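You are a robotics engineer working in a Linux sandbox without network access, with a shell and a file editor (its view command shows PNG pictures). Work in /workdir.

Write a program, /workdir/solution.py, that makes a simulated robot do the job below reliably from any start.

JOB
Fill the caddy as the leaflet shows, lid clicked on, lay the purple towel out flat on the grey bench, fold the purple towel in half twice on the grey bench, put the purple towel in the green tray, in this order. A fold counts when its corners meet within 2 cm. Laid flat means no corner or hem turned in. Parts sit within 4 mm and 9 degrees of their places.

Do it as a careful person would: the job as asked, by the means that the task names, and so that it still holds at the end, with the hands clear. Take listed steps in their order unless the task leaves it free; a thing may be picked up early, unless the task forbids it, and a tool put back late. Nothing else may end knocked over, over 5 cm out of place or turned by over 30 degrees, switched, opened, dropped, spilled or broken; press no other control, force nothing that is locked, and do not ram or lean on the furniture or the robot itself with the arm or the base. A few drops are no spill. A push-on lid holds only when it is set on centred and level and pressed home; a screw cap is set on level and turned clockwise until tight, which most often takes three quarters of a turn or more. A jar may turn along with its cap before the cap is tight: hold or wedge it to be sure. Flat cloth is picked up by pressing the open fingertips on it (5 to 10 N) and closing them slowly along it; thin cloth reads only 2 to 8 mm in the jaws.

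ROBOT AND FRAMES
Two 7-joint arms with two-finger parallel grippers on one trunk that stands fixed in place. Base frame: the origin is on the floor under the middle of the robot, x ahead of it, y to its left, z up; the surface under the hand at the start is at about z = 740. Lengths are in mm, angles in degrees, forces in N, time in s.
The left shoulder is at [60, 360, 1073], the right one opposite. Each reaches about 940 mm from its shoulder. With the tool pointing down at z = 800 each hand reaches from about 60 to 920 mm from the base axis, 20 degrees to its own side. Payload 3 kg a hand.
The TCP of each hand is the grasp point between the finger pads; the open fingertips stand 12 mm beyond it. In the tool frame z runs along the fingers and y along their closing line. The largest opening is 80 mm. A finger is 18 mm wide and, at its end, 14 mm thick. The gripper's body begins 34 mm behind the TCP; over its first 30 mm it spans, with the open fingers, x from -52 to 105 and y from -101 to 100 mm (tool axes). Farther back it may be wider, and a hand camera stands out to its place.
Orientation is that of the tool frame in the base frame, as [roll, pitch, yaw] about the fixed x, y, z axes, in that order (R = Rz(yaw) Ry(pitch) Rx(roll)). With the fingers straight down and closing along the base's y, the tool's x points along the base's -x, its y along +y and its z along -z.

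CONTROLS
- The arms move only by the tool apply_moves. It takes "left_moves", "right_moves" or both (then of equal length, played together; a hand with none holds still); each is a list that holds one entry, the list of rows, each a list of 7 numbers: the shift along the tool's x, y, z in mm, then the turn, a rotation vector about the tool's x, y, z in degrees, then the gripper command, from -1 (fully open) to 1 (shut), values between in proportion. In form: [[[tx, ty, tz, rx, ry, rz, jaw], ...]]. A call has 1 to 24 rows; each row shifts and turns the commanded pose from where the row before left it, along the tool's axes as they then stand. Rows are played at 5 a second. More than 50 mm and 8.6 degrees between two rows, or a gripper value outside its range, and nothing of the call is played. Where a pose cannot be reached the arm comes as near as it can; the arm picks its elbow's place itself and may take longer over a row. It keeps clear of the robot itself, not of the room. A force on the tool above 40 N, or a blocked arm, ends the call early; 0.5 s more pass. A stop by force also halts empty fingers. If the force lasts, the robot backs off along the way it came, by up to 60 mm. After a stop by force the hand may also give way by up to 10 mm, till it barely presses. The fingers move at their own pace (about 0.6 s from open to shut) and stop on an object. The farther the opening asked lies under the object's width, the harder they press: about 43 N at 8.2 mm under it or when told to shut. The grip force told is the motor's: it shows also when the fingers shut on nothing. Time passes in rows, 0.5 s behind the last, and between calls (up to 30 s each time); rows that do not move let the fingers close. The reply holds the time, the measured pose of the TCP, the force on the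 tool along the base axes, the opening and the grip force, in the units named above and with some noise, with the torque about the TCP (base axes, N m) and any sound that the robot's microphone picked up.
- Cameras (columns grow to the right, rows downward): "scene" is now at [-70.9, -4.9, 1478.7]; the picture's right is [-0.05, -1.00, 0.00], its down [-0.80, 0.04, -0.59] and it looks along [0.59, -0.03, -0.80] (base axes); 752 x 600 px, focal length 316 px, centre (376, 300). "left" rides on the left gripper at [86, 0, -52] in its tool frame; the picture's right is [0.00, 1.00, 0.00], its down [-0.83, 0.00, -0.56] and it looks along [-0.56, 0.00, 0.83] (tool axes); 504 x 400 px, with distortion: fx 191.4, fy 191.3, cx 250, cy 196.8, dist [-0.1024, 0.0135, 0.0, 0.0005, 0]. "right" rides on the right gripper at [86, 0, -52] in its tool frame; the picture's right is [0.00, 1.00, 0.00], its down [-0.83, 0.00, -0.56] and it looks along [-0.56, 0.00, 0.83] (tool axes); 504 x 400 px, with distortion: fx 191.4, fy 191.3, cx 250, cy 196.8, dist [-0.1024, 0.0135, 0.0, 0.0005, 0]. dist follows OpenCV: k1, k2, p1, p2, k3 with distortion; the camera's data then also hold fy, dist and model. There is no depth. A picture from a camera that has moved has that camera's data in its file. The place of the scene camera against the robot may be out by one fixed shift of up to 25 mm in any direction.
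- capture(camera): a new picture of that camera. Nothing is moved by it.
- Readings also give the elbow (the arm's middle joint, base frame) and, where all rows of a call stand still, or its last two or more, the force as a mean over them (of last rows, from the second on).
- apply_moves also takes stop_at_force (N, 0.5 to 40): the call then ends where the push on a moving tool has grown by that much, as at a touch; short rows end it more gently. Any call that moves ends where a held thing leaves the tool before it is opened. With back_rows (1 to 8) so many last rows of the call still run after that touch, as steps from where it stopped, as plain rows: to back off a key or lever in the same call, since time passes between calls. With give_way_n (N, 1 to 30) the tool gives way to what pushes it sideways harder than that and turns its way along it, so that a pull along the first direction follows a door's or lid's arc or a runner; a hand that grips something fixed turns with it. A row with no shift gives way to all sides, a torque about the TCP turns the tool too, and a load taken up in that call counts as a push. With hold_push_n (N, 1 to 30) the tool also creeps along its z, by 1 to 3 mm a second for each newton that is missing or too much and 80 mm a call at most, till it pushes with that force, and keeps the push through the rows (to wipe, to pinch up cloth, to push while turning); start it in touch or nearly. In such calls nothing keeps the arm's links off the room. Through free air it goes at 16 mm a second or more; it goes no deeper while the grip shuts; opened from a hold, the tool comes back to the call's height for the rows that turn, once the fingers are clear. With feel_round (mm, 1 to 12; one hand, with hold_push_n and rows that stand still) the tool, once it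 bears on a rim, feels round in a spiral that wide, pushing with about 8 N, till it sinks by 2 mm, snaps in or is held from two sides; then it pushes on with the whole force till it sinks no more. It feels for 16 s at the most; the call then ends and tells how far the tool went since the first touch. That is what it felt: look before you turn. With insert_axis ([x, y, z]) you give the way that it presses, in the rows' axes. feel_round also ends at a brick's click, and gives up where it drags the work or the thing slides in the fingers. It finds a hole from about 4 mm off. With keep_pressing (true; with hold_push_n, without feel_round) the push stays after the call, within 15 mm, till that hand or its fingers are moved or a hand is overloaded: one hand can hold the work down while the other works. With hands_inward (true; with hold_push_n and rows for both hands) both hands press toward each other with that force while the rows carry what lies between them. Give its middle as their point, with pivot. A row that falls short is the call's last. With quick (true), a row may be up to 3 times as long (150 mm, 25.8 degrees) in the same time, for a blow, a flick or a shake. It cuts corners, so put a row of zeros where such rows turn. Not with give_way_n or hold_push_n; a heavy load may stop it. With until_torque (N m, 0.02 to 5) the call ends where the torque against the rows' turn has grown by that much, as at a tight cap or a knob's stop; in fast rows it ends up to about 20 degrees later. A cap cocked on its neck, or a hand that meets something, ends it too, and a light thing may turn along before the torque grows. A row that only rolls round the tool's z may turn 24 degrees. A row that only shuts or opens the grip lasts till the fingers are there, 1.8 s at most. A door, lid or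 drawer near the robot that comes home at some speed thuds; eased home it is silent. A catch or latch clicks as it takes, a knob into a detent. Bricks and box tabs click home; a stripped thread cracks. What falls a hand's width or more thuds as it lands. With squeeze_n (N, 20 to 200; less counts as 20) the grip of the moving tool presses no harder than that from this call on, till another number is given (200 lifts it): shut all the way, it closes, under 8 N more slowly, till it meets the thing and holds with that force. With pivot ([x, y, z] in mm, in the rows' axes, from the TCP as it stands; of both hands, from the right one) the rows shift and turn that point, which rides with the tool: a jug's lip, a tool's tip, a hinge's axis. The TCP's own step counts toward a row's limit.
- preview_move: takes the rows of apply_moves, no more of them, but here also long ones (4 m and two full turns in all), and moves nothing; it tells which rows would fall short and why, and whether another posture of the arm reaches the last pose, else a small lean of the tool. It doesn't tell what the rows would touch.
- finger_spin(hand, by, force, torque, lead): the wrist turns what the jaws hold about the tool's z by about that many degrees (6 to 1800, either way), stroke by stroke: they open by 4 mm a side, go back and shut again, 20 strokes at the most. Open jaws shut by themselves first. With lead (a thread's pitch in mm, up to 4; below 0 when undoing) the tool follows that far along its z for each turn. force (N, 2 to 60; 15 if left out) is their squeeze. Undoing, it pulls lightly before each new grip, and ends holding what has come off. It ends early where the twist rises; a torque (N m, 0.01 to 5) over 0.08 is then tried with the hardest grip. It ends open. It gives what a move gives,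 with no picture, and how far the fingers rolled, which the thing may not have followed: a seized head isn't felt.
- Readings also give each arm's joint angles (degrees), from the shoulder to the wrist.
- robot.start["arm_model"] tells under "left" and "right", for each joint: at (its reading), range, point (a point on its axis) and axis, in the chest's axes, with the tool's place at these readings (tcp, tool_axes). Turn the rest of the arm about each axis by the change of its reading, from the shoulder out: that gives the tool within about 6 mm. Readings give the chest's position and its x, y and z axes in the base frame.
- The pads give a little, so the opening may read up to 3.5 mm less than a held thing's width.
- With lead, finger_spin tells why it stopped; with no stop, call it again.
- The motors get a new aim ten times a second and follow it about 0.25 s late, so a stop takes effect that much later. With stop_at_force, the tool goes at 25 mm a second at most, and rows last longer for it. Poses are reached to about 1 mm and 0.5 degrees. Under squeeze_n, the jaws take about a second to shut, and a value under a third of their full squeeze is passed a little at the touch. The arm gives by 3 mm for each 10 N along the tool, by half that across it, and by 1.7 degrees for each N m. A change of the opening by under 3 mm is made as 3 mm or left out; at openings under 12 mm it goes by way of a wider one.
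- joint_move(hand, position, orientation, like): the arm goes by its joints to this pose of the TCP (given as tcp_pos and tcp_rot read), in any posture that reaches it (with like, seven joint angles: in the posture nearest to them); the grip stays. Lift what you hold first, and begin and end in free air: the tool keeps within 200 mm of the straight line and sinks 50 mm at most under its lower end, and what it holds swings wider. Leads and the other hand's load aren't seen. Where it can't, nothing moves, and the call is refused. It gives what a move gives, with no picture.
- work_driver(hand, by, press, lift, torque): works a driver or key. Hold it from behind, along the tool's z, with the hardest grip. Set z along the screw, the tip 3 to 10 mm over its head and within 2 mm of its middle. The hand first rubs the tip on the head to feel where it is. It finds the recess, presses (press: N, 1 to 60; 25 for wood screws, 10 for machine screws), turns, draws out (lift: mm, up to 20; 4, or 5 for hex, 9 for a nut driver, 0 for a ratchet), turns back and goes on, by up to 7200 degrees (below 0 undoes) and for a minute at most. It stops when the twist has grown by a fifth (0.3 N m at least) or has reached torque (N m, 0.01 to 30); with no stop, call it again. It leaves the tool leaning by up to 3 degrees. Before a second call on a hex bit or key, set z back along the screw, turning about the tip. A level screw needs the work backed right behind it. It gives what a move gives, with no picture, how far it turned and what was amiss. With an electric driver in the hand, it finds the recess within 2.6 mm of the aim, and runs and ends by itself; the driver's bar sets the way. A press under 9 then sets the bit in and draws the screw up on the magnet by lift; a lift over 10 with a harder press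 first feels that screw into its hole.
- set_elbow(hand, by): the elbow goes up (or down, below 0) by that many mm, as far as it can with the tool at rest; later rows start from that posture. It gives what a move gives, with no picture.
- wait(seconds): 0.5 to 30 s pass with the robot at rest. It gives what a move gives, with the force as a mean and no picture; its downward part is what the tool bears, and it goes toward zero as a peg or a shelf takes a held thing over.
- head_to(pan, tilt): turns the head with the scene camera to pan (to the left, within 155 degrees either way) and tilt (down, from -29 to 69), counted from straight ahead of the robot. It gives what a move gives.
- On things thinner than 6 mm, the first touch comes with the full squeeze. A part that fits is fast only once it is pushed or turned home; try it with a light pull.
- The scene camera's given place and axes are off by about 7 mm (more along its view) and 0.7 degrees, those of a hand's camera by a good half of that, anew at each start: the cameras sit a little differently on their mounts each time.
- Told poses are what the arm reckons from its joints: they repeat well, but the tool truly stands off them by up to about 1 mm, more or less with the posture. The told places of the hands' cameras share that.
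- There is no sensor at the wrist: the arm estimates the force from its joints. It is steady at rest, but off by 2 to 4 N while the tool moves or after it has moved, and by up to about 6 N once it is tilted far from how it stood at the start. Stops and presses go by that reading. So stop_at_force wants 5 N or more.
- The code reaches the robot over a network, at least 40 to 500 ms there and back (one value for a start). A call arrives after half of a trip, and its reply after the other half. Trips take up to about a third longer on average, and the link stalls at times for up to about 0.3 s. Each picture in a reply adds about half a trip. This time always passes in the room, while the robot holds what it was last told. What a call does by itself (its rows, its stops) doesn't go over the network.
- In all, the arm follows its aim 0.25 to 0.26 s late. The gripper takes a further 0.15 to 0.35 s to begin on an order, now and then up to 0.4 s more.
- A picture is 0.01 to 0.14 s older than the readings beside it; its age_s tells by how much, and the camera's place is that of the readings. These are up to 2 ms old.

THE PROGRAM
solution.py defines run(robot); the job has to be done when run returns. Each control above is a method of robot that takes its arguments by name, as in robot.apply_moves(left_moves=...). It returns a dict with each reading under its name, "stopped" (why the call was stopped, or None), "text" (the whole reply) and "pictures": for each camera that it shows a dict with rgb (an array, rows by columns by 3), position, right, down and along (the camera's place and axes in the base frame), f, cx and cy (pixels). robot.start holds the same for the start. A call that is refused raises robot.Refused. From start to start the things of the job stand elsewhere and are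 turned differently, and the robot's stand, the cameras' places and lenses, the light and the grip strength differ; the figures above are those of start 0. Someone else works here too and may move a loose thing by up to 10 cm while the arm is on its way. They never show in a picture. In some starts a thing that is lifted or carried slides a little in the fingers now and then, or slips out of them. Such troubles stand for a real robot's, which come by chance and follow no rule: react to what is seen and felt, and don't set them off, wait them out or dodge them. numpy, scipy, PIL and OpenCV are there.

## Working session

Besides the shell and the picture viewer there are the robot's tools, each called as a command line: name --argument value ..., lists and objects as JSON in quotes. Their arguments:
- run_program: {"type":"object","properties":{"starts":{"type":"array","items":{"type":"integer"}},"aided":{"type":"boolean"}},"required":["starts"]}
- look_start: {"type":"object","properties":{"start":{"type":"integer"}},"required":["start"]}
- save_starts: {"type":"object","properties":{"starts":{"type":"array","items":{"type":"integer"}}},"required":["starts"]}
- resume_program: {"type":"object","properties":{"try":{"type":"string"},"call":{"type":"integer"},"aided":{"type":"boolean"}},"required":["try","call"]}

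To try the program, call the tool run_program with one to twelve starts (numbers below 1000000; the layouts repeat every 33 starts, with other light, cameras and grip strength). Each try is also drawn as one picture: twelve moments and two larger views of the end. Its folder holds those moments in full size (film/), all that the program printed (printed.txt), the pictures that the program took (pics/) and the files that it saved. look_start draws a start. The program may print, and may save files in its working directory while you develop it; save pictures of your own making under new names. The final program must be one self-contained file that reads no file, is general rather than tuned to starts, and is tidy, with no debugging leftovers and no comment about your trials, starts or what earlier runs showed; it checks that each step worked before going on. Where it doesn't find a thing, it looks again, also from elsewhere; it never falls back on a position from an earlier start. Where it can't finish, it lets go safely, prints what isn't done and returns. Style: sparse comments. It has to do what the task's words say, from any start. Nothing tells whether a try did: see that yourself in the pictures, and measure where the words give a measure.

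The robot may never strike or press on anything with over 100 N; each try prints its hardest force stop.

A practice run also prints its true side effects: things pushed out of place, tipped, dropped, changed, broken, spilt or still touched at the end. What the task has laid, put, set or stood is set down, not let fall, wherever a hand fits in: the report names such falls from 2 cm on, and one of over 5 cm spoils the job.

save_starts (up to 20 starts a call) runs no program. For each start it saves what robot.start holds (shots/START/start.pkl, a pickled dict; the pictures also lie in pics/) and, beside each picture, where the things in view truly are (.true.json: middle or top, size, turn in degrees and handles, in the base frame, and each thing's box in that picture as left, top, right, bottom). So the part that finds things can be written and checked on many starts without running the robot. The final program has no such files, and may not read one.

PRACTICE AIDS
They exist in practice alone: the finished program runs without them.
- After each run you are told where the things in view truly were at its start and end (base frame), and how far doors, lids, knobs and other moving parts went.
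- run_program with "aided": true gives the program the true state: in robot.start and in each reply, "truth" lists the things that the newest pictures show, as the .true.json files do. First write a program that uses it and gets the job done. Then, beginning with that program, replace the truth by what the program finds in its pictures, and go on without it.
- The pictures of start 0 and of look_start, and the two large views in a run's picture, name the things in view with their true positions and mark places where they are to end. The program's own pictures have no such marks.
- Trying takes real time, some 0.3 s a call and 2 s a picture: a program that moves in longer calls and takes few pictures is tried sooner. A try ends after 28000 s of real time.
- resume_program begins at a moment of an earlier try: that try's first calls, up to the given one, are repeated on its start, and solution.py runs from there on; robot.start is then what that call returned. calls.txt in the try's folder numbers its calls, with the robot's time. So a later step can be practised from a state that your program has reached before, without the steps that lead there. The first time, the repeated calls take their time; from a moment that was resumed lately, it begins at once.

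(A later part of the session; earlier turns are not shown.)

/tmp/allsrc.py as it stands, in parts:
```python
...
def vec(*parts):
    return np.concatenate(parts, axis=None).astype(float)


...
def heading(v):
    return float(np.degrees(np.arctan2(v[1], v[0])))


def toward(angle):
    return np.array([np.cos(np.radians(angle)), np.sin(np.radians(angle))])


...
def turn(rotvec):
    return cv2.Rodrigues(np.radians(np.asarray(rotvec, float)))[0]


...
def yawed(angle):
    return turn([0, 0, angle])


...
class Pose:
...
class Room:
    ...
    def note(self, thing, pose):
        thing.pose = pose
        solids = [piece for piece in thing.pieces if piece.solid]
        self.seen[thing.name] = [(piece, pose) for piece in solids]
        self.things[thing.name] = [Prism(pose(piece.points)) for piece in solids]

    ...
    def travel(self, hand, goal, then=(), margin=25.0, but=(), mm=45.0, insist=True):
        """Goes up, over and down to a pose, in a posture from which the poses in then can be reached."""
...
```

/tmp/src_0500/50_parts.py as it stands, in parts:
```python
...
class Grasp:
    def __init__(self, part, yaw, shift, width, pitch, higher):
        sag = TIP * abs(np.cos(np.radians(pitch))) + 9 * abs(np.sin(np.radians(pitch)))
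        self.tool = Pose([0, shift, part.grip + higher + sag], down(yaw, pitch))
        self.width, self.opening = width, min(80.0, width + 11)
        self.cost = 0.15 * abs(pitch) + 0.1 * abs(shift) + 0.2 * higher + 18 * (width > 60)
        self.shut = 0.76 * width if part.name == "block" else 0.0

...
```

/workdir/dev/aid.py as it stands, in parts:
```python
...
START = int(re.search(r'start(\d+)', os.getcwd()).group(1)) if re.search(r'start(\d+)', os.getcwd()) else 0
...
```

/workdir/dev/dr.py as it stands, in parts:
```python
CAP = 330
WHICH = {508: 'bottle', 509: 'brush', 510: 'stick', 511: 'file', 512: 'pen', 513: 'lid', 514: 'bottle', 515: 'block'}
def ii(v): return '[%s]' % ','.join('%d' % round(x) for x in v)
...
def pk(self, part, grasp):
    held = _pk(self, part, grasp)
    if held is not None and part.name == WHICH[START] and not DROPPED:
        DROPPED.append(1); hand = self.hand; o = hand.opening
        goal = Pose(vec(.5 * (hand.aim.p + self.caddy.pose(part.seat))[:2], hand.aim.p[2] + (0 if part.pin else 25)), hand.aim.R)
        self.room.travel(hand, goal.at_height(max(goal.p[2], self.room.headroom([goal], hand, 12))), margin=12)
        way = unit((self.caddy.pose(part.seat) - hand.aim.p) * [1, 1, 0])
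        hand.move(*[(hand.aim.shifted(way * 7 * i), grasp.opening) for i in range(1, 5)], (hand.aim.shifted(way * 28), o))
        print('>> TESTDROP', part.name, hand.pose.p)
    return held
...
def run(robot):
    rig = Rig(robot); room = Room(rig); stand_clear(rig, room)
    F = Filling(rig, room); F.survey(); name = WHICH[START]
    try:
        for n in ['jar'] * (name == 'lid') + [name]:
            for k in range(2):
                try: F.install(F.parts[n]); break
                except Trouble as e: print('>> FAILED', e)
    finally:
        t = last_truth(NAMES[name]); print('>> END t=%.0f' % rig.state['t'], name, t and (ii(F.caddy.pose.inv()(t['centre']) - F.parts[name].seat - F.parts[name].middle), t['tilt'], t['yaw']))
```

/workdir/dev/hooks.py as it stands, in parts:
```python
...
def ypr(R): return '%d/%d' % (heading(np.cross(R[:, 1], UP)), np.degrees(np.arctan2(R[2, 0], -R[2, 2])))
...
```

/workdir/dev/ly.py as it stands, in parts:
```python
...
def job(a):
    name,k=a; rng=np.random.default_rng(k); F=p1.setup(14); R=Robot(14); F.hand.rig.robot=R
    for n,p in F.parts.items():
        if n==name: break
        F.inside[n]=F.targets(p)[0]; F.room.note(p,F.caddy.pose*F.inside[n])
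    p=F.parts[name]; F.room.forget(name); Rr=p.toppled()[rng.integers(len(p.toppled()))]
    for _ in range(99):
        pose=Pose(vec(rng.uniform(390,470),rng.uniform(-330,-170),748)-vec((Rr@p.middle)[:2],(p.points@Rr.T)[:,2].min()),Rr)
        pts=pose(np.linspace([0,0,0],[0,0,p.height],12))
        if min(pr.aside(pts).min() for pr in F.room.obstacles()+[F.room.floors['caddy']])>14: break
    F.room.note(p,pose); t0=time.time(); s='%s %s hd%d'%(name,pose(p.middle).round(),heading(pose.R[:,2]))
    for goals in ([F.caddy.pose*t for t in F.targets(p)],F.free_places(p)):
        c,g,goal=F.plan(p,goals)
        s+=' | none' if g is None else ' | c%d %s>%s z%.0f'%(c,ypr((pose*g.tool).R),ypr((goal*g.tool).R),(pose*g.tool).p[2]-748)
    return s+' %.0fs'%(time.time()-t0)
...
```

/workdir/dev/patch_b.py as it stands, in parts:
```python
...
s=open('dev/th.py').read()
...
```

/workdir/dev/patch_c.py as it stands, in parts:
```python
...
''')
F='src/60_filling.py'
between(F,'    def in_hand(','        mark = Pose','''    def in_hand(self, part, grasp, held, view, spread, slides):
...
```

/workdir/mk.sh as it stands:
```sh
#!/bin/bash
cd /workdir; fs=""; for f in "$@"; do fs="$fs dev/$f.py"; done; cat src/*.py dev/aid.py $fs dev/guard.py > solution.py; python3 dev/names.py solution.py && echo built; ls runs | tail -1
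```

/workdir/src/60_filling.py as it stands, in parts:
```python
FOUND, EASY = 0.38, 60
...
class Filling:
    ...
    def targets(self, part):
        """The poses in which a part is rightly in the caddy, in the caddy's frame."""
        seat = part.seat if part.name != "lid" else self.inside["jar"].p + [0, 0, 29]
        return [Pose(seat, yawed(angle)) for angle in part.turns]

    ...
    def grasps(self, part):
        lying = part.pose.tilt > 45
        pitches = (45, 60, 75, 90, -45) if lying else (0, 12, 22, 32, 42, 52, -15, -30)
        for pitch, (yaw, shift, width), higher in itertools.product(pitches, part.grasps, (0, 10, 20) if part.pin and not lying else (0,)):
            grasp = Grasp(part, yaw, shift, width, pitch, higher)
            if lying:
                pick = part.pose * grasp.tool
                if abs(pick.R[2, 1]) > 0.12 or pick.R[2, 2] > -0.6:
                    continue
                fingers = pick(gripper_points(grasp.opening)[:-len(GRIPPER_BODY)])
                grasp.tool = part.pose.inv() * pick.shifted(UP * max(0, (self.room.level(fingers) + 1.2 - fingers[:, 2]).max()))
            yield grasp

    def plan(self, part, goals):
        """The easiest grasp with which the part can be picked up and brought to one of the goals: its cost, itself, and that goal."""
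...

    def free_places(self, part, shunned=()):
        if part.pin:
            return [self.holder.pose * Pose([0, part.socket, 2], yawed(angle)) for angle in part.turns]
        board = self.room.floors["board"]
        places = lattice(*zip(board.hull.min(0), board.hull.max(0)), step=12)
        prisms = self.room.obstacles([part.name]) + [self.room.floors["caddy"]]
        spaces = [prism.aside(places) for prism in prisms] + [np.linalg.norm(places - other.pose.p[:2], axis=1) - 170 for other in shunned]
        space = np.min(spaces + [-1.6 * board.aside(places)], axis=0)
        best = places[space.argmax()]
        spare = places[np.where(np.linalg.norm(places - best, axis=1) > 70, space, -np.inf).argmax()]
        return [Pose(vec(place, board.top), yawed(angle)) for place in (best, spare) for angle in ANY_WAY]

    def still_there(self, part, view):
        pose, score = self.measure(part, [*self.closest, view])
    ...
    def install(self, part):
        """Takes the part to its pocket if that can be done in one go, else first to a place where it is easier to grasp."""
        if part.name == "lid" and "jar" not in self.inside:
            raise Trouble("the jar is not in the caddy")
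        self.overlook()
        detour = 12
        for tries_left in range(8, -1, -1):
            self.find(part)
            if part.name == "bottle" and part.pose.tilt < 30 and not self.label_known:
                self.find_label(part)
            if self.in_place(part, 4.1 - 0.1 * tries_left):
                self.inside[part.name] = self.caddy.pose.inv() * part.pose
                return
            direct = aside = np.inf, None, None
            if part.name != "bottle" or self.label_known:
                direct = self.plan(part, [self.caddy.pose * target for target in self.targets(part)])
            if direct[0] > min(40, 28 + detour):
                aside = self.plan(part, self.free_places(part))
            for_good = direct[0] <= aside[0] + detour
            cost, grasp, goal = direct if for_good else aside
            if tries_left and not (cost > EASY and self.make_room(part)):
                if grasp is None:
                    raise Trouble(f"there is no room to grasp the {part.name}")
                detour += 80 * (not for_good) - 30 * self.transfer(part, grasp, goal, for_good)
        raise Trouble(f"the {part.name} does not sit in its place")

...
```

```bash
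cd /workdir; python3 - <<'E'
p='src/60_filling.py'; s=open(p).read()
def sub(a,b):
    global s
    assert s.count(a)==1,a; s=s.replace(a,b)
sub('''        pitches = (45, 60, 75, 90, -45) if lying else (0, 12, 22, 32, 42, 52, -15, -30)
        for pitch, (yaw, shift, width), higher in itertools.product(pitches, part.grasps, (0, 10, 20) if part.pin and not lying else (0,)):
''','''        pitches = (45, 60, 75, 90, -38, -45, -55, -70, -90) if lying else (0, 12, 22, 32, 42, 52, -15, -30)
        heights = (0,) if not part.pin else (0, 10, -25, -50) if lying else (0, 10, 20)
        for pitch, (yaw, shift, width), higher in itertools.product(pitches, part.grasps, heights):
''')
sub('''    def free_places(self, part, shunned=()):
        if part.pin:
''','''    def free_places(self, part, shunned=(), lying=False):
        """Poses in which a part can be put aside: standing, or lying with its head towards the robot."""
        if part.pin and not lying:
''')
sub('''        best = places[space.argmax()]
''','''        best = places[space.argmax()]
        if lying:
            R = yawed(180 - heading(part.pose.R[:, 2])) @ part.pose.R
            return [Pose(vec(best - (R @ part.middle)[:2], board.top - (part.points @ R.T)[:, 2].min()), R)]
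''')
sub('''                aside = self.plan(part, self.free_places(part))
''','''                aside = self.plan(part, self.free_places(part))
            if part.pose.tilt > 45 and min(direct[0], aside[0]) > EASY + detour:
                aside = self.plan(part, self.free_places(part, lying=True))
''')
open(p,'w').write(s)
p='src/50_parts.py'; s=open(p).read()
sub('0.2 * higher','0.2 * abs(higher)')
open(p,'w').write(s)
p='dev/ly.py'; s=open(p).read()
sub('''F.free_places(p)):
        c,g,goal=F.plan(p,goals)
''','''F.free_places(p),F.free_places(p,lying=True),0,1):
        if goals in (0,1):
            if goals==0:
                pose=F.free_places(p,lying=True)[0]; F.room.note(p,pose); s+=' || at %s'%pose(p.middle).round()[:2]
            goals=[[F.caddy.pose*t for t in F.targets(p)],F.free_places(p)][goals]
        c,g,goal=F.plan(p,goals)
''')
sub("' | c%d %s>%s z%.0f'%(c,ypr((pose*g.tool).R),ypr((goal*g.tool).R),(pose*g.tool).p[2]-748)","' | c%d %s>%s'%(c,ypr((pose*g.tool).R),ypr((goal*g.tool).R))")
open(p,'w').write(s)
E
cd dev; time python3 ly.py 6 stick file pen brush bottle jar
```

```text
stick [ 391. -200.  750.] hd-55 | none | none | c38 124/0>0/0 || at [ 406. -193.] | c61 0/-14>-105/75 | c88 0/-14>29/75 2s
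stick [ 424. -198.  750.] hd168 | c57 168/45>-45/-45 | c120 -11/-14>29/75 | c24 -11/0>0/0 || at [ 406. -193.] | c61 0/-14>-105/75 | c88 0/-14>29/75 3s
stick [ 414. -200.  750.] hd-59 | none | none | c28 120/0>0/0 || at [ 406. -193.] | c61 0/-14>-105/75 | c88 0/-14>29/75 2s
stick [ 409. -202.  750.] hd-68 | none | none | c27 112/0>0/0 || at [ 406. -193.] | c61 0/-14>-105/75 | c88 0/-14>29/75 2s
stick [ 431. -174.  750.] hd-100 | none | none | none || at [ 406. -193.] | c61 0/-14>-105/75 | c88 0/-14>29/75 1s
stick [ 455. -248.  750.] hd-120 | none | none | c60 -120/0>179/0 || at [ 406. -193.] | c61 0/-14>-105/75 | c88 0/-14>29/75 2s
file [ 391. -200.  750.] hd-55 | none | none | c28 124/0>0/0 || at [ 406. -193.] | c54 -179/20>0/-70 | c34 -179/20>180/-70 1s
file [ 424. -198.  750.] hd168 | c49 168/35>0/-55 | c37 168/35>180/-55 | c24 -11/0>0/0 || at [ 406. -193.] | c54 180/20>0/-70 | c34 180/20>180/-70 2s
file [ 414. -200.  750.] hd-59 | none | none | c28 120/0>0/0 || at [ 406. -193.] | c54 179/20>0/-70 | c34 179/20>180/-70 1s
file [ 409. -202.  750.] hd-68 | none | none | c27 112/0>0/0 || at [ 406. -193.] | c54 180/20>0/-70 | c34 180/20>180/-70 1s
file [ 431. -174.  750.] hd-100 | none | none | none || at [ 406. -193.] | c54 179/20>0/-70 | c34 179/20>180/-70 1s
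file [ 455. -248.  750.] hd-120 | none | none | c60 -120/0>179/0 || at [ 406. -193.] | c54 179/20>0/-70 | c34 179/20>180/-70 1s
pen [ 412. -323.  752.] hd-55 | c123 124/-14>-150/75 | c25 124/-14>-15/75 | c23 124/0>0/0 || at [ 406. -193.] | c54 0/-30>165/59 | c15 0/0>-15/90 2s
pen [ 424. -198.  752.] hd168 | c56 168/35>-14/-55 | c15 -11/0>-15/90 | c13 -11/0>0/0 || at [ 406. -193.] | c54 0/-30>165/59 | c15 0/0>-15/90 2s
pen [ 414. -200.  752.] hd-59 | none | c50 120/0>-30/90 | c28 120/0>0/0 || at [ 406. -193.] | c54 0/-30>165/59 | c15 0/0>-15/90 2s
pen [ 409. -202.  752.] hd-68 | none | c26 112/-14>44/75 | c27 112/0>0/0 || at [ 406. -193.] | c54 0/-30>165/59 | c15 0/0>-15/90 2s
pen [ 431. -174.  752.] hd-100 | c75 -100/35>75/-55 | c68 -100/35>-75/-55 | c89 -100/35>179/35 || at [ 406. -193.] | c54 0/-30>165/59 | c15 0/0>-15/90 2s
pen [ 455. -248.  752.] hd-120 | c40 -120/35>75/-55 | c24 59/-14>-15/75 | c23 59/0>0/0 || at [ 406. -193.] | c54 0/-30>165/59 | c15 0/0>-15/90 2s
brush [ 412. -323.  762.] hd-59 | c82 120/-9>-135/75 | c25 120/-9>104/75 | c24 120/-9>0/-9 || at [ 406. -193.] | c36 179/39>59/-44 | c17 0/5>89/90 1s
brush [ 424. -198.  762.] hd168 | c34 168/39>59/-45 | c18 -11/5>89/90 | c11 -11/-9>0/-9 || at [ 406. -193.] | c36 180/39>59/-45 | c17 0/5>89/90 2s
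brush [ 414. -200.  762.] hd-59 | none | none | none || at [ 406. -193.] | c36 179/39>59/-44 | c17 0/5>89/90 1s
brush [ 409. -202.  762.] hd-72 | c116 108/-9>-135/75 | c27 108/5>89/90 | c26 108/5>0/5 || at [ 406. -193.] | c36 179/39>59/-45 | c17 0/5>89/90 1s
brush [ 431. -174.  762.] hd-108 | c28 -108/46>59/-38 | c26 72/-9>104/75 | c23 72/-9>0/-9 || at [ 406. -193.] | c36 179/39>59/-45 | c17 0/5>89/90 2s
brush [ 455. -248.  762.] hd-120 | c33 -120/39>59/-45 | c22 59/-9>104/75 | c19 59/-9>0/-9 || at [ 406. -193.] | c36 -179/39>59/-44 | c17 0/5>89/90 2s
bottle [ 391. -200.  760.] hd-59 | none | none | none || at [ 406. -193.] | none | c26 0/0>29/90 0s
bottle [ 424. -198.  760.] hd168 | none | c23 -11/0>29/90 | c32 -11/0>0/0 || at [ 406. -193.] | none | c26 0/0>29/90 1s
bottle [ 414. -200.  760.] hd-59 | none | none | none || at [ 406. -193.] | none | c26 0/0>29/90 0s
bottle [ 409. -202.  760.] hd-72 | none | c26 108/-14>0/75 | c39 108/0>0/0 || at [ 406. -193.] | none | c26 0/0>29/90 1s
bottle [ 431. -174.  760.] hd-108 | none | c29 72/0>29/90 | c38 72/0>0/0 || at [ 406. -193.] | none | c26 0/0>29/90 1s
bottle [ 455. -248.  760.] hd-120 | none | none | none || at [ 406. -193.] | none | c26 0/0>29/90 0s
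jar [ 412. -323.  768.] hd-59 | c23 120/-30>120/59 | c23 120/-30>89/59 | none || at [ 441. -337.] | none | none 0s
jar [ 466. -307.  768.] hd168 | none | none | none || at [ 441. -337.] | none | none 0s
jar [ 448. -300.  768.] hd-59 | c15 120/-30>120/59 | c15 120/-30>89/59 | none || at [ 441. -337.] | none | none 0s
jar [ 437. -315.  768.] hd-72 | c20 108/-30>120/59 | c20 108/-30>89/59 | none || at [ 441. -337.] | none | none 0s
jar [ 431. -174.  768.] hd-108 | none | none | none || at [ 441. -337.] | none | none 0s
jar [ 413. -321.  768.] hd-120 | none | none | none || at [ 441. -337.] | none | none 0s
real	0m21.954s
user	0m42.940s
sys	0m0.211s
```

```bash
cd /workdir; python3 - <<'E'
p='src/60_filling.py'; s=open(p).read()
a='''                aside = self.plan(part, self.free_places(part, lying=True))
'''
b='''                aside = min(aside, self.plan(part, self.free_places(part, lying=True)), key=lambda plan: plan[0])
'''
assert a in s; open(p,'w').write(s.replace(a,b))
p='dev/dr.py'; s=open(p).read()
s=s.replace("CAP = 330","CAP = 480")
s=s.replace("{508: 'bottle', 509: 'brush', 510: 'stick', 511: 'file', 512: 'pen', 513: 'lid', 514: 'bottle', 515: 'block'}","{509: 'stick', 511: 'file', 512: 'pen', 513: 'brush', 515: 'bottle', 516: 'jar', 518: 'stick'}")
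s=s.replace("        self.room.travel(hand, goal","        goal = Pose(goal.p - [18, 0, 0], turn(vec((6 if part.pin else 42) * toward(START * 77), 0)) @ goal.R)\n        self.room.travel(hand, goal")
s=s.replace("        for n in ['jar'] * (name == 'lid') + [name]:","        for n in [m for m in list(F.parts)[:list(F.parts).index(name)] if not F.parts[m].pin and m != 'brush'] + [name]:")
s=s.replace("for k in range(2)","for k in range(1)")
open(p,'w').write(s)
E
./mk.sh hooks cap dr
```

```text
built
094_start515
```

run_program --starts '[509,511,512,513,515,516,518]' --aided true

```text
start 509: the program ran to its end; ended at 209 s after 144 calls; force stops 0; side effects: none; picture: runs/095_start509/film.png
truly, at the start (base frame, mm): hand cream jar middle [453.0, -173.0, 765.0], turned -90.0 degrees; nail oil bottle middle [453.0, -248.0, 781.0], turned -90.0 degrees; sanding block middle [299.0, -149.0, 760.0], turned 136.0 degrees; nail file middle [316.0, -275.0, 805.0], turned -90.0 degrees; cuticle stick middle [317.0, -312.0, 805.0], turned -90.0 degrees; dotting pen middle [318.0, -352.0, 806.0], turned -90.0 degrees; dusting brush middle [372.0, -316.0, 787.0], turned 140.0 degrees; cream jar lid middle [388.0, -213.0, 754.0], turned -90.0 degrees; purple towel middle [444.0, 48.0, 754.0], its own corners [[460.0, 60.0, 743.0], [557.0, -28.0, 746.0], [390.0, -109.0, 743.0], [325.0, 146.0, 743.0]], 48% lying open; grey bench top [648.0, 52.0, 740.0], turned -90.0 degrees; green tray top [488.0, 324.0, 744.0], turned -72.0 degrees; caddy work board middle [453.0, -253.0, 755.0], turned -90.0 degrees; wooden caddy middle [558.0, -253.0, 762.0], turned -90.0 degrees; caddy leaflet middle [819.0, -49.0, 873.0], turned -86.0 degrees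; green tray middle [488.0, 324.0, 749.0], turned -72.0 degrees
truly, at the end (base frame, mm): hand cream jar middle [539.0, -180.0, 781.0], turned -61.0 degrees; nail oil bottle middle [538.0, -240.0, 797.0], turned -90.0 degrees; sanding block middle [539.0, -313.0, 776.0], turned 90.0 degrees; nail file middle [316.0, -275.0, 805.0], turned -90.0 degrees; cuticle stick middle [389.0, -279.0, 751.0], turned -77.0 degrees; dotting pen middle [318.0, -352.0, 806.0], turned -90.0 degrees; dusting brush middle [372.0, -316.0, 787.0], turned 140.0 degrees; cream jar lid middle [539.0, -180.0, 799.0], turned 177.0 degrees; purple towel middle [444.0, 48.0, 754.0], its own corners [[460.0, 60.0, 743.0], [557.0, -28.0, 746.0], [390.0, -109.0, 743.0], [325.0, 146.0, 743.0]], 48% lying open; grey bench top [648.0, 52.0, 740.0], turned -90.0 degrees; green tray top [488.0, 324.0, 744.0], turned -72.0 degrees; wooden caddy middle [558.0, -253.0, 762.0], turned -90.0 degrees; caddy work board middle [453.0, -253.0, 755.0], turned -90.0 degrees; green tray middle [488.0, 324.0, 749.0], turned -72.0 degrees; caddy leaflet middle [819.0, -49.0, 873.0], turned -86.0 degrees; laundry bin middle [806.0, -415.0, 770.0], turned -88.0 degrees

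start 511: the program ran to its end; ended at 270 s after 180 calls; force stops 0; side effects: none; picture: runs/095_start511/film.png
truly, at the start (base frame, mm): hand cream jar middle [453.0, -173.0, 765.0], turned -90.0 degrees; nail oil bottle middle [464.0, -225.0, 781.0], turned 93.0 degrees; sanding block middle [304.0, -177.0, 760.0], turned -81.0 degrees; nail file middle [316.0, -275.0, 805.0], turned -90.0 degrees; cuticle stick middle [317.0, -312.0, 805.0], turned -90.0 degrees; dotting pen middle [318.0, -352.0, 806.0], turned -90.0 degrees; dusting brush middle [394.0, -278.0, 787.0], turned -144.0 degrees; cream jar lid middle [388.0, -213.0, 754.0], turned -90.0 degrees; purple towel middle [444.0, 48.0, 754.0], its own corners [[460.0, 60.0, 743.0], [557.0, -28.0, 746.0], [390.0, -109.0, 743.0], [325.0, 146.0, 743.0]], 48% lying open; grey bench top [648.0, 52.0, 740.0], turned -90.0 degrees; green tray top [457.0, 389.0, 744.0], turned -75.0 degrees; wooden caddy middle [558.0, -253.0, 762.0], turned -90.0 degrees; caddy work board middle [453.0, -253.0, 755.0], turned -90.0 degrees; caddy leaflet middle [800.0, 59.0, 873.0], turned -109.0 degrees; pink t-shirt middle [762.0, 486.0, 775.0], its own corners (two of the hem, then the upper outer ends) [[786.0, 426.0, 741.0], [739.0, 476.0, 741.0], [772.0, 593.0, 741.0], [800.0, 510.0, 741.0]], the middle of its top edge [783.0, 502.0, 817.0], 17% lying open; green tray middle [457.0, 389.0, 749.0], turned -75.0 degrees
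truly, at the end (base frame, mm): hand cream jar middle [539.0, -181.0, 781.0], turned -135.0 degrees; nail oil bottle middle [538.0, -241.0, 797.0], turned -89.0 degrees; sanding block middle [538.0, -312.0, 776.0], turned -90.0 degrees; nail file middle [420.0, -216.0, 750.0], turned 90.0 degrees; cuticle stick middle [317.0, -312.0, 805.0], turned -90.0 degrees; dotting pen middle [318.0, -352.0, 806.0], turned -90.0 degrees; dusting brush middle [321.0, -171.0, 787.0], turned -130.0 degrees; cream jar lid middle [539.0, -181.0, 799.0], turned -149.0 degrees; purple towel middle [444.0, 48.0, 754.0], its own corners [[460.0, 60.0, 743.0], [557.0, -28.0, 746.0], [390.0, -109.0, 743.0], [325.0, 146.0, 743.0]], 48% lying open; grey bench top [648.0, 52.0, 740.0], turned -90.0 degrees; green tray top [457.0, 389.0, 744.0], turned -75.0 degrees; caddy work board middle [453.0, -253.0, 755.0], turned -90.0 degrees; wooden caddy middle [558.0, -253.0, 762.0], turned -90.0 degrees; green tray middle [457.0, 389.0, 749.0], turned -75.0 degrees; pink t-shirt middle [762.0, 486.0, 775.0], its own corners (two of the hem, then the upper outer ends) [[786.0, 426.0, 741.0], [739.0, 476.0, 741.0], [772.0, 593.0, 741.0], [800.0, 510.0, 741.0]], the middle of its top edge [783.0, 502.0, 817.0], 17% lying open

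start 512: the program ran to its end; ended at 272 s after 212 calls; force stops 0; side effects: none; picture: runs/095_start512/film.png
truly, at the start (base frame, mm): hand cream jar middle [453.0, -173.0, 765.0], turned -90.0 degrees; nail oil bottle middle [353.0, -300.0, 781.0], turned 117.0 degrees; sanding block middle [297.0, -181.0, 760.0], turned 110.0 degrees; nail file middle [316.0, -275.0, 805.0], turned -90.0 degrees; cuticle stick middle [317.0, -312.0, 805.0], turned -90.0 degrees; dotting pen middle [318.0, -352.0, 806.0], turned -90.0 degrees; dusting brush middle [407.0, -291.0, 787.0], turned 65.0 degrees; cream jar lid middle [377.0, -199.0, 754.0], turned 147.0 degrees; purple towel middle [444.0, 48.0, 754.0], its own corners [[460.0, 60.0, 743.0], [557.0, -28.0, 746.0], [390.0, -109.0, 743.0], [325.0, 146.0, 743.0]], 48% lying open; grey bench top [648.0, 52.0, 740.0], turned -90.0 degrees; green tray top [476.0, 382.0, 744.0], turned -108.0 degrees; wooden caddy middle [558.0, -253.0, 762.0], turned -90.0 degrees; caddy work board middle [453.0, -253.0, 755.0], turned -90.0 degrees; laundry bin middle [803.0, -402.0, 770.0], turned -94.0 degrees; caddy leaflet middle [816.0, -6.0, 873.0], turned -75.0 degrees; green tray middle [476.0, 382.0, 749.0], turned -108.0 degrees
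truly, at the end (base frame, mm): hand cream jar middle [538.0, -180.0, 781.0], turned -92.0 degrees; nail oil bottle middle [538.0, -239.0, 797.0], turned -90.0 degrees; sanding block middle [538.0, -313.0, 776.0], turned 90.0 degrees; nail file middle [586.0, -174.0, 807.0], turned -91.0 degrees; cuticle stick middle [586.0, -219.0, 807.0], turned 165.0 degrees; dotting pen middle [432.0, -256.0, 752.0], turned -171.0 degrees; dusting brush middle [314.0, -156.0, 787.0], turned 79.0 degrees; cream jar lid middle [538.0, -180.0, 799.0], turned -140.0 degrees; purple towel middle [444.0, 48.0, 754.0], its own corners [[460.0, 60.0, 743.0], [557.0, -28.0, 746.0], [390.0, -109.0, 743.0], [325.0, 146.0, 743.0]], 48% lying open; grey bench top [648.0, 52.0, 740.0], turned -90.0 degrees; green tray top [476.0, 382.0, 744.0], turned -108.0 degrees; caddy work board middle [453.0, -253.0, 755.0], turned -90.0 degrees; wooden caddy middle [558.0, -252.0, 762.0], turned -90.0 degrees; green tray middle [476.0, 382.0, 749.0], turned -108.0 degrees; laundry bin middle [803.0, -402.0, 770.0], turned -94.0 degrees; pink t-shirt middle [762.0, 486.0, 775.0], its own corners (two of the hem, then the upper outer ends) [[786.0, 426.0, 741.0], [739.0, 476.0, 741.0], [772.0, 593.0, 741.0], [800.0, 510.0, 741.0]], the middle of its top edge [783.0, 502.0, 817.0], 17% lying open

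start 513: the program ran to its end; ended at 264 s after 194 calls; force stops 0; side effects: none; picture: runs/095_start513/film.png
truly, at the start (base frame, mm): hand cream jar middle [453.0, -173.0, 765.0], turned -90.0 degrees; nail oil bottle middle [352.0, -307.0, 781.0], turned 85.0 degrees; sanding block middle [289.0, -155.0, 760.0], turned 116.0 degrees; nail file middle [316.0, -275.0, 805.0], turned -90.0 degrees; cuticle stick middle [317.0, -312.0, 805.0], turned -90.0 degrees; dotting pen middle [318.0, -352.0, 806.0], turned -90.0 degrees; dusting brush middle [424.0, -295.0, 787.0], turned 85.0 degrees; cream jar lid middle [388.0, -213.0, 754.0], turned -90.0 degrees; purple towel middle [444.0, 48.0, 754.0], its own corners [[460.0, 60.0, 743.0], [557.0, -28.0, 746.0], [390.0, -109.0, 743.0], [325.0, 146.0, 743.0]], 48% lying open; grey bench top [648.0, 52.0, 740.0], turned -90.0 degrees; green tray top [469.0, 335.0, 744.0], turned -71.0 degrees; wooden caddy middle [558.0, -253.0, 762.0], turned -90.0 degrees; caddy work board middle [453.0, -253.0, 755.0], turned -90.0 degrees; green tray middle [469.0, 335.0, 749.0], turned -71.0 degrees; caddy leaflet middle [796.0, -7.0, 873.0], turned -89.0 degrees; laundry bin middle [787.0, -397.0, 770.0], turned -85.0 degrees
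truly, at the end (base frame, mm): hand cream jar middle [538.0, -180.0, 781.0], turned -108.0 degrees; nail oil bottle middle [538.0, -240.0, 797.0], turned -90.0 degrees; sanding block middle [538.0, -312.0, 776.0], turned 90.0 degrees; nail file middle [316.0, -275.0, 805.0], turned -90.0 degrees; cuticle stick middle [317.0, -312.0, 805.0], turned -90.0 degrees; dotting pen middle [318.0, -352.0, 806.0], turned -90.0 degrees; dusting brush middle [587.0, -325.0, 803.0], turned 116.0 degrees; cream jar lid middle [538.0, -180.0, 799.0], turned -128.0 degrees; purple towel middle [444.0, 48.0, 754.0], its own corners [[460.0, 60.0, 743.0], [557.0, -28.0, 746.0], [390.0, -109.0, 743.0], [325.0, 146.0, 743.0]], 48% lying open; grey bench top [648.0, 52.0, 740.0], turned -90.0 degrees; green tray top [469.0, 335.0, 744.0], turned -71.0 degrees; wooden caddy middle [558.0, -252.0, 762.0], turned -90.0 degrees; caddy work board middle [453.0, -253.0, 755.0], turned -90.0 degrees; laundry bin middle [787.0, -397.0, 770.0], turned -85.0 degrees; green tray middle [469.0, 335.0, 749.0], turned -71.0 degrees; caddy leaflet middle [796.0, -7.0, 873.0], turned -89.0 degrees
solution.py:1240: UserWarning: Gimbal lock detected. Setting third angle to zero since it is not possible to uniquely determine all angles.
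  reply = self.room.travel(self.hand, put.shifted(height * UP), [put], 12, ["jar"] * (part.name == "lid"), 30)

start 515: the program ran to its end; ended at 332 s after 256 calls; force stops 0; side effects: none; picture: runs/095_start515/film.png
truly, at the start (base frame, mm): hand cream jar middle [389.0, -154.0, 765.0], turned 94.0 degrees; nail oil bottle middle [409.0, -219.0, 781.0], turned 161.0 degrees; sanding block middle [301.0, -173.0, 760.0], turned -134.0 degrees; nail file middle [316.0, -275.0, 805.0], turned -90.0 degrees; cuticle stick middle [316.0, -312.0, 805.0], turned -90.0 degrees; dotting pen middle [318.0, -352.0, 806.0], turned -90.0 degrees; dusting brush middle [395.0, -286.0, 787.0], turned -137.0 degrees; cream jar lid middle [464.0, -189.0, 754.0], turned 72.0 degrees; purple towel middle [444.0, 48.0, 754.0], its own corners [[460.0, 60.0, 743.0], [557.0, -28.0, 746.0], [390.0, -109.0, 743.0], [326.0, 146.0, 743.0]], 48% lying open; grey bench top [648.0, 52.0, 740.0], turned -90.0 degrees; green tray top [455.0, 329.0, 744.0], turned -58.0 degrees; green tray middle [455.0, 329.0, 749.0], turned -58.0 degrees; wooden caddy middle [558.0, -253.0, 762.0], turned -90.0 degrees; caddy work board middle [453.0, -253.0, 755.0], turned -90.0 degrees; caddy leaflet middle [820.0, -39.0, 873.0], turned -96.0 degrees; pink t-shirt middle [762.0, 485.0, 775.0], its own corners (two of the hem, then the upper outer ends) [[786.0, 425.0, 741.0], [739.0, 476.0, 741.0], [772.0, 593.0, 741.0], [801.0, 510.0, 741.0]], the middle of its top edge [784.0, 501.0, 817.0], 17% lying open
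truly, at the end (base frame, mm): hand cream jar middle [553.0, -180.0, 781.0], turned 145.0 degrees; nail oil bottle middle [551.0, -240.0, 797.0], turned -93.0 degrees; sanding block middle [548.0, -312.0, 776.0], turned -92.0 degrees; nail file middle [326.0, -271.0, 805.0], turned -91.0 degrees; cuticle stick middle [323.0, -305.0, 805.0], turned -91.0 degrees; dotting pen middle [325.0, -348.0, 806.0], turned -91.0 degrees; dusting brush middle [505.0, -363.0, 787.0], turned -168.0 degrees; cream jar lid middle [553.0, -180.0, 799.0], turned -167.0 degrees; purple towel middle [444.0, 48.0, 753.0], its own corners [[460.0, 60.0, 743.0], [557.0, -28.0, 746.0], [390.0, -109.0, 743.0], [326.0, 146.0, 743.0]], 48% lying open; grey bench top [648.0, 52.0, 740.0], turned -90.0 degrees; green tray top [455.0, 329.0, 744.0], turned -58.0 degrees; wooden caddy middle [570.0, -253.0, 762.0], turned -93.0 degrees; caddy work board middle [462.0, -252.0, 755.0], turned -91.0 degrees; green tray middle [455.0, 329.0, 749.0], turned -58.0 degrees; caddy leaflet middle [820.0, -39.0, 873.0], turned -96.0 degrees; laundry bin middle [828.0, -381.0, 770.0], turned -91.0 degrees

start 516: the program ran to its end; ended at 98 s after 61 calls; force stops 0; side effects: none; picture: runs/095_start516/film.png
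truly, at the start (base frame, mm): hand cream jar middle [463.0, -212.0, 765.0], turned 120.0 degrees; nail oil bottle middle [464.0, -269.0, 781.0], turned 121.0 degrees; sanding block middle [297.0, -121.0, 758.0], turned 65.0 degrees; nail file middle [316.0, -275.0, 805.0], turned -90.0 degrees; cuticle stick middle [317.0, -312.0, 805.0], turned -90.0 degrees; dotting pen middle [318.0, -352.0, 806.0], turned -90.0 degrees; dusting brush middle [369.0, -278.0, 787.0], turned -166.0 degrees; cream jar lid middle [388.0, -213.0, 754.0], turned -90.0 degrees; purple towel middle [444.0, 48.0, 754.0], its own corners [[460.0, 60.0, 743.0], [557.0, -28.0, 746.0], [390.0, -109.0, 743.0], [325.0, 146.0, 743.0]], 48% lying open; grey bench top [648.0, 52.0, 740.0], turned -90.0 degrees; green tray top [454.0, 364.0, 744.0], turned -115.0 degrees; wooden caddy middle [558.0, -253.0, 762.0], turned -90.0 degrees; caddy work board middle [453.0, -253.0, 755.0], turned -90.0 degrees; caddy leaflet middle [773.0, -46.0, 873.0], turned -89.0 degrees; laundry bin middle [762.0, -401.0, 770.0], turned -86.0 degrees; green tray middle [454.0, 364.0, 749.0], turned -115.0 degrees
truly, at the end (base frame, mm): hand cream jar middle [538.0, -181.0, 781.0], turned 74.0 degrees; nail oil bottle middle [464.0, -269.0, 781.0], turned 121.0 degrees; sanding block middle [297.0, -121.0, 758.0], turned 65.0 degrees; nail file middle [316.0, -275.0, 805.0], turned -90.0 degrees; cuticle stick middle [317.0, -312.0, 805.0], turned -90.0 degrees; dotting pen middle [318.0, -352.0, 806.0], turned -90.0 degrees; dusting brush middle [369.0, -278.0, 787.0], turned -166.0 degrees; cream jar lid middle [388.0, -213.0, 754.0], turned -90.0 degrees; purple towel middle [444.0, 48.0, 754.0], its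 own corners [[460.0, 60.0, 743.0], [557.0, -28.0, 746.0], [390.0, -109.0, 743.0], [325.0, 146.0, 743.0]], 48% lying open; grey bench top [648.0, 52.0, 740.0], turned -90.0 degrees; green tray top [454.0, 364.0, 744.0], turned -115.0 degrees; wooden caddy middle [558.0, -253.0, 762.0], turned -90.0 degrees; caddy work board middle [453.0, -253.0, 755.0], turned -90.0 degrees; caddy leaflet middle [773.0, -46.0, 873.0], turned -89.0 degrees; green tray middle [454.0, 364.0, 749.0], turned -115.0 degrees; laundry bin middle [762.0, -401.0, 770.0], turned -86.0 degrees

start 518: the program ran to its end; ended at 298 s after 245 calls; force stops 1, the hardest at 40 N; side effects: none; picture: runs/095_start518/film.png
truly, at the start (base frame, mm): hand cream jar middle [453.0, -156.0, 765.0], turned 109.0 degrees; nail oil bottle middle [352.0, -283.0, 781.0], turned 174.0 degrees; sanding block middle [309.0, -94.0, 752.0], turned -173.0 degrees; nail file middle [316.0, -275.0, 805.0], turned -90.0 degrees; cuticle stick middle [316.0, -312.0, 805.0], turned -90.0 degrees; dotting pen middle [318.0, -352.0, 806.0], turned -90.0 degrees; dusting brush middle [448.0, -353.0, 787.0], turned -171.0 degrees; cream jar lid middle [388.0, -213.0, 754.0], turned -90.0 degrees; purple towel middle [444.0, 48.0, 754.0], its own corners [[460.0, 60.0, 743.0], [557.0, -28.0, 746.0], [390.0, -109.0, 743.0], [326.0, 146.0, 743.0]], 48% lying open; grey bench top [648.0, 52.0, 740.0], turned -90.0 degrees; green tray top [498.0, 395.0, 744.0], turned -85.0 degrees; wooden caddy middle [558.0, -253.0, 762.0], turned -90.0 degrees; caddy work board middle [453.0, -253.0, 755.0], turned -90.0 degrees; green tray middle [498.0, 395.0, 749.0], turned -85.0 degrees; caddy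 leaflet middle [798.0, -7.0, 873.0], turned -78.0 degrees; pink t-shirt middle [762.0, 485.0, 775.0], its own corners (two of the hem, then the upper outer ends) [[786.0, 425.0, 741.0], [739.0, 476.0, 741.0], [772.0, 593.0, 741.0], [801.0, 510.0, 741.0]], the middle of its top edge [784.0, 501.0, 817.0], 17% lying open
truly, at the end (base frame, mm): hand cream jar middle [513.0, -159.0, 781.0], turned 87.0 degrees; nail oil bottle middle [493.0, -216.0, 797.0], turned -110.0 degrees; sanding block middle [468.0, -283.0, 776.0], turned -110.0 degrees; nail file middle [279.0, -169.0, 805.0], turned -110.0 degrees; cuticle stick middle [486.0, -240.0, 779.0], turned 83.0 degrees; dotting pen middle [244.0, -241.0, 806.0], turned -98.0 degrees; dusting brush middle [357.0, -329.0, 758.0], turned 178.0 degrees; cream jar lid middle [513.0, -159.0, 799.0], turned -42.0 degrees; purple towel middle [444.0, 49.0, 754.0], its own corners [[460.0, 60.0, 743.0], [557.0, -28.0, 746.0], [394.0, -58.0, 750.0], [326.0, 146.0, 743.0]], 47% lying open; grey bench top [648.0, 52.0, 740.0], turned -90.0 degrees; green tray top [498.0, 395.0, 744.0], turned -85.0 degrees; caddy work board middle [409.0, -197.0, 755.0], turned -110.0 degrees; wooden caddy middle [507.0, -233.0, 762.0], turned -110.0 degrees; green tray middle [498.0, 395.0, 749.0], turned -85.0 degrees; pink t-shirt middle [762.0, 485.0, 775.0], its own corners (two of the hem, then the upper outer ends) [[786.0, 425.0, 741.0], [739.0, 476.0, 741.0], [772.0, 593.0, 741.0], [801.0, 510.0, 741.0]], the middle of its top edge [784.0, 501.0, 817.0], 17% lying open
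```

```bash
cd /workdir; for f in runs/095_start*/out.txt; do echo $f; sed -n '/TESTDROP/,$p' $f | grep -E "^>>" | sed 's/array//; s/  */ /g' | cut -c1-170 | awk 'NR<=20{print} NR>20{l=$0} END{print l}'; done
```

```text
runs/095_start509/out.txt
>> TESTDROP stick [ 460. -258.3 901.7]
>> INHAND stick 0.00/0.00 foot [0. 0. 0.] turn [0. 0. 0.]
>> NOTE slip stick carry [ 460. -258.3 901.7] 0.0
>> NOTE candidates stick [([515.0, -275.0, 789.0], 103)] ([389.0, -279.0, 751.0], 90)
>> CLOSE stick True 0.39 err [127.2 3.7 38. ] tilt 102.9/90 true miss [-197. -56. -56.]
>> PLAN stick inf None
>> PLAN stick inf None
>> PLAN stick inf None
>> TROUBLE stick install there is no room to grasp the stick
>> FAILED there is no room to grasp the stick
>> END t=208 stick ('[-197,-57,-56]', 90, -77.0)

runs/095_start511/out.txt
>> TESTDROP file [ 460.1 -217.7 900.8]
>> INHAND file 0.03/0.14 foot [0. 0. 0.] turn [0. 0. 0.]
>> NOTE slip file carry [ 460.1 -217.7 900.8] 0.0
>> NOTE candidates file [([482.0, -207.0, 768.0], 110)] ([482.0, -207.0, 768.0], 69)
>> CLOSE file True 0.84 err [-0. -0.4 -0.1] tilt 110.1/69 yaw 0.2 true miss [-104. -32. -39.2]
>> PLAN file inf None
>> PLAN file inf None
>> PLAN file inf None
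>> CLOSE brush True 0.93 err [ 0.2 0. -3.2] tilt 0.0/0 true miss [-192. 47. -13.5]
>> PLAN brush 1 ('-14/0', '0/0', 33, ([ 0., 0., 66.]))
>> CLOSE file True 0.81 err [ 0.3 -0.5 0.1] tilt 110.1/69 yaw 0.2 true miss [-104. -32. -39.2]
>> PLAN file inf None
>> PLAN file inf None
>> PLAN file 60 ('-1/-20', '0/-20', 18, ([ 0., 0., 56.]))
>> CLOSE file True 0.88 err [-0.2 0.4 0.8] tilt 88.8/90 yaw 80.6 true miss [-166. -41. -57.2]
>> PLAN file inf None
>> PLAN file inf None
>> PLAN file inf None
>> TROUBLE file install there is no room to grasp the file
>> FAILED there is no room to grasp the file
>> END t=269 file ('[-167,-42,-57]', 90, 90.0)
runs/095_start512/out.txt
>> TESTDROP pen [ 460.9 -302.3 878.6]
>> INHAND pen 0.07/0.08 foot [0. 0. 0.] turn [0. 0. 0.]
>> NOTE slip pen carry [ 460.9 -302.3 878.6] 0.0
>> NOTE candidates pen [([431.0, -256.0, 750.0], 91), ([439.0, -295.0, 804.0], 0)] ([432.0, -256.0, 752.0], 90)
>> CLOSE pen True 0.49 err [-0.5 1.3 -2.2] tilt 91.5/90 true miss [-154. 13. -55.5]
>> PLAN pen inf None
>> PLAN pen inf None
>> PLAN pen inf None
>> CLOSE brush True 0.89 err [ 0.6 0.9 -3.2] tilt 0.0/0 true miss [-179. 34. -13.5]
>> PLAN brush 2 ('-44/0', '-30/0', 33, ([ 0., 0., 66.]))
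>> CLOSE pen True 0.59 err [-0.2 0.8 0.9] tilt 90.0/90 true miss [-154. 13. -55.5]
>> PLAN pen inf None
>> PLAN pen inf None
>> PLAN pen inf None
>> CLOSE stick True 0.90 err [-1.3 -0.1 -0.5] tilt 3.2/3 true miss [-269. -89. -2.]
>> PLAN stick 14 ('120/-27', '14/-29', 5, ([ 0. , 0. , 86.9]))
>> INHAND stick 0.83/0.81 foot [ 0. -0.1 -0. ] turn [-0. 0. 0.]
>> INHAND stick 0.74/0.81 foot [-0. 0.1 0. ] turn [-0. -0. 0.]
>> LOW lower_in stick put_in True tries 1 [-0.6 0.3 0.1]
>> CLOSE stick True 0.64 err [-0.3 0.8 -0.4] tilt 3.4/3 true miss [0. 3. 0.]
>> END t=272 pen ('[-154,12,-55]', 90, -171.0)
runs/095_start513/out.txt
>> TESTDROP brush [ 514.7 -313.6 860.5]
>> NOTE slip brush carry [ 514.7 -313.6 860.5] 0.0
>> NOTE candidates brush [([472.0, -364.0, 761.0], 79)] ([472.0, -361.0, 761.0], 81)
>> CLOSE brush True 0.58 err [-0.3 -3.2 0.1] tilt 78.8/81 true miss [-114. -37. -39.5]
>> PLAN brush inf None
>> PLAN brush 27 ('-84/11', '104/90', 33, ([-4.5, -0.1, 63.9]))
>> CLOSE brush True 0.77 err [-1.2 0.9 -2.3] tilt 0.0/0 true miss [-174. 122. -13.5]
>> PLAN brush 0 ('0/0', '0/0', 33, ([ 0., 0., 66.]))
>> INHAND brush 0.28/0.27 foot [0. 0. 0.] turn [0. 0. 0.]
>> LOW lower_in brush put_in True tries 1 [-0.1 -0. 0.3]
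>> CLOSE brush True 0.69 err [-0.2 0.5 -2.4] tilt 0.1/0 true miss [ 1. -1. 2.5]
>> END t=264 brush ('[1,-1,2]', 0, 116.0)

runs/095_start515/out.txt
>> TESTDROP bottle [ 493.2 -233.3 882.3]
>> NOTE slip bottle carry [ 493.2 -233.3 882.3] 0.0
>> NOTE candidates bottle [([392.0, -203.0, 762.0], 90), ([408.0, -200.0, 780.0], 0)] ([391.0, -203.0, 760.0], 90)
>> CLOSE bottle True 0.73 err [ 0.1 -0.2 2.2] tilt 90.2/90 yaw 39.4 true miss [-159. 38. -37.]
>> PLAN bottle inf None
>> PLAN bottle inf None
>> CLOSE brush True 0.89 err [-0. 0.5 -2.9] tilt 0.0/0 true miss [-195. 41. -13.5]
>> PLAN brush 3 ('30/12', '0/12', 33, ([ 0. , 0. , 67.6]))
>> CLOSE bottle True 0.73 err [ 0.8 -0. 2.3] tilt 90.2/90 yaw 43.4 true miss [-159. 38. -37.]
>> PLAN bottle 18 ('9/0', '104/90', 15, ([ 0., 0., 55.]))
>> CLOSE bottle True 0.64 err [-1. 0.7 0.4] tilt 0.0/0 yaw 0.5 true miss [-127. 38. -16.]
>> PLAN bottle 3 ('-29/0', '-47/0', 15, ([ 0., 0., 58.]))
>> INHAND bottle 0.51/0.55 foot [-0. -0. -0.] turn [ 0. -0. 0.]
>> LOW lower_in bottle put_in True tries 1 [0.2 0.3 0.2]
>> CLOSE bottle False 0.37 err [-0.3 1.1 -0.1] tilt 0.2/0 yaw -0.3 true miss [1. 1. 0.]
>> NOTE candidates bottle [([550.0, -240.0, 797.0], 0)] ([551.0, -240.0, 797.0], 0)
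>> CLOSE bottle True 0.43 err [-0.5 -0.2 -0. ] tilt 0.1/0 yaw 0.1 true miss [1. 1. 0.]
>> END t=331 bottle ('[0,0,0]', 0, -93.0)

runs/095_start516/out.txt
>> TESTDROP jar [ 508.8 -190.1 823.1]
>> NOTE slip jar carry [ 508.8 -190.1 823.1] 0.0
>> NOTE candidates jar [([472.0, -210.0, 765.0], 0), ([693.0, -59.0, 765.0], 91)] ([472.0, -210.0, 765.0], 0)
>> CLOSE jar True 0.65 err [-0.7 0. 0.2] tilt 0.0/0 true miss [-66. -29. -16.5]
>> PLAN jar 4 ('45/12', '0/11', 40, ([ 0. , 0. , 28.6]))
>> INHAND jar 0.26/0.37 foot [0. 0. 0.] turn [0. 0. 0.]
>> LOW lower_in jar put_in True tries 1 [ 0.3 -0.8 -0.7]
>> CLOSE jar True 0.57 err [-1.4 -0.2 0.3] tilt 0.3/0 true miss [ 0. 0. -0.5]
>> END t=98 jar ('[1,0,0]', 0, 74.0)

runs/095_start518/out.txt
>> TESTDROP stick [ 460.4 -258.2 901.8]
>> INHAND stick 0.00/0.00 foot [0. 0. 0.] turn [0. 0. 0.]
>> NOTE slip stick carry [ 460.4 -258.2 901.8] 0.0
>> NOTE candidates stick [([384.0, -242.0, 752.0], 90)] ([382.0, -243.0, 751.0], 90)
>> CLOSE stick True 0.90 err [0.8 1.4 1.4] tilt 89.6/90 true miss [-204. -20. -56.]
>> PLAN stick 40 ('-18/44', '-44/-44', 5, ([-11.9, 0.1, 61.9]))
>> PLAN stick 31 ('161/0', '0/89', 5, ([-8.9, 0.1, 91.1]))
>> MISSED stick
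>> CLOSE stick True 0.92 err [0.7 1.5 0.9] tilt 89.7/90 true miss [-204. -20. -56.]
>> PLAN stick 40 ('-18/44', '-44/-44', 5, ([-12.4, 0.1, 61.9]))
>> MISSED stick
>> CLOSE stick False 0.00 err [ 37. -77.7 0.5] tilt 90.3/90 true miss [-189. 39. -56.]
>> NOTE candidates stick [([346.0, -164.0, 752.0], 90)] ([346.0, -164.0, 751.0], 90)
>> CLOSE stick True 0.91 err [0.4 0.1 0.8] tilt 90.0/90 true miss [-189. 39. -56.]
>> PLAN stick 35 ('-38/45', '-14/-45', 5, ([-12.6, -0.1, 96.8]))
>> INHAND stick 0.91/0.94 foot [ 0. -0.2 -0. ] turn [ 0.6 0. -0. ]
>> NOTE withdraw stick carry
>> NOTE slip stick carry [ 507.1 -234.2 899.6] 0.0
>> NOTE candidates stick [([453.0, -256.0, 787.0], 73)] ([486.0, -240.0, 779.0], 90)
>> CLOSE stick False 0.25 err [-32.6 -15.8 8.1] tilt 72.5/90 true miss [-49. -37. -28.]
>> END t=298 stick ('[-46,-44,-28]', 90, 83.0)
```

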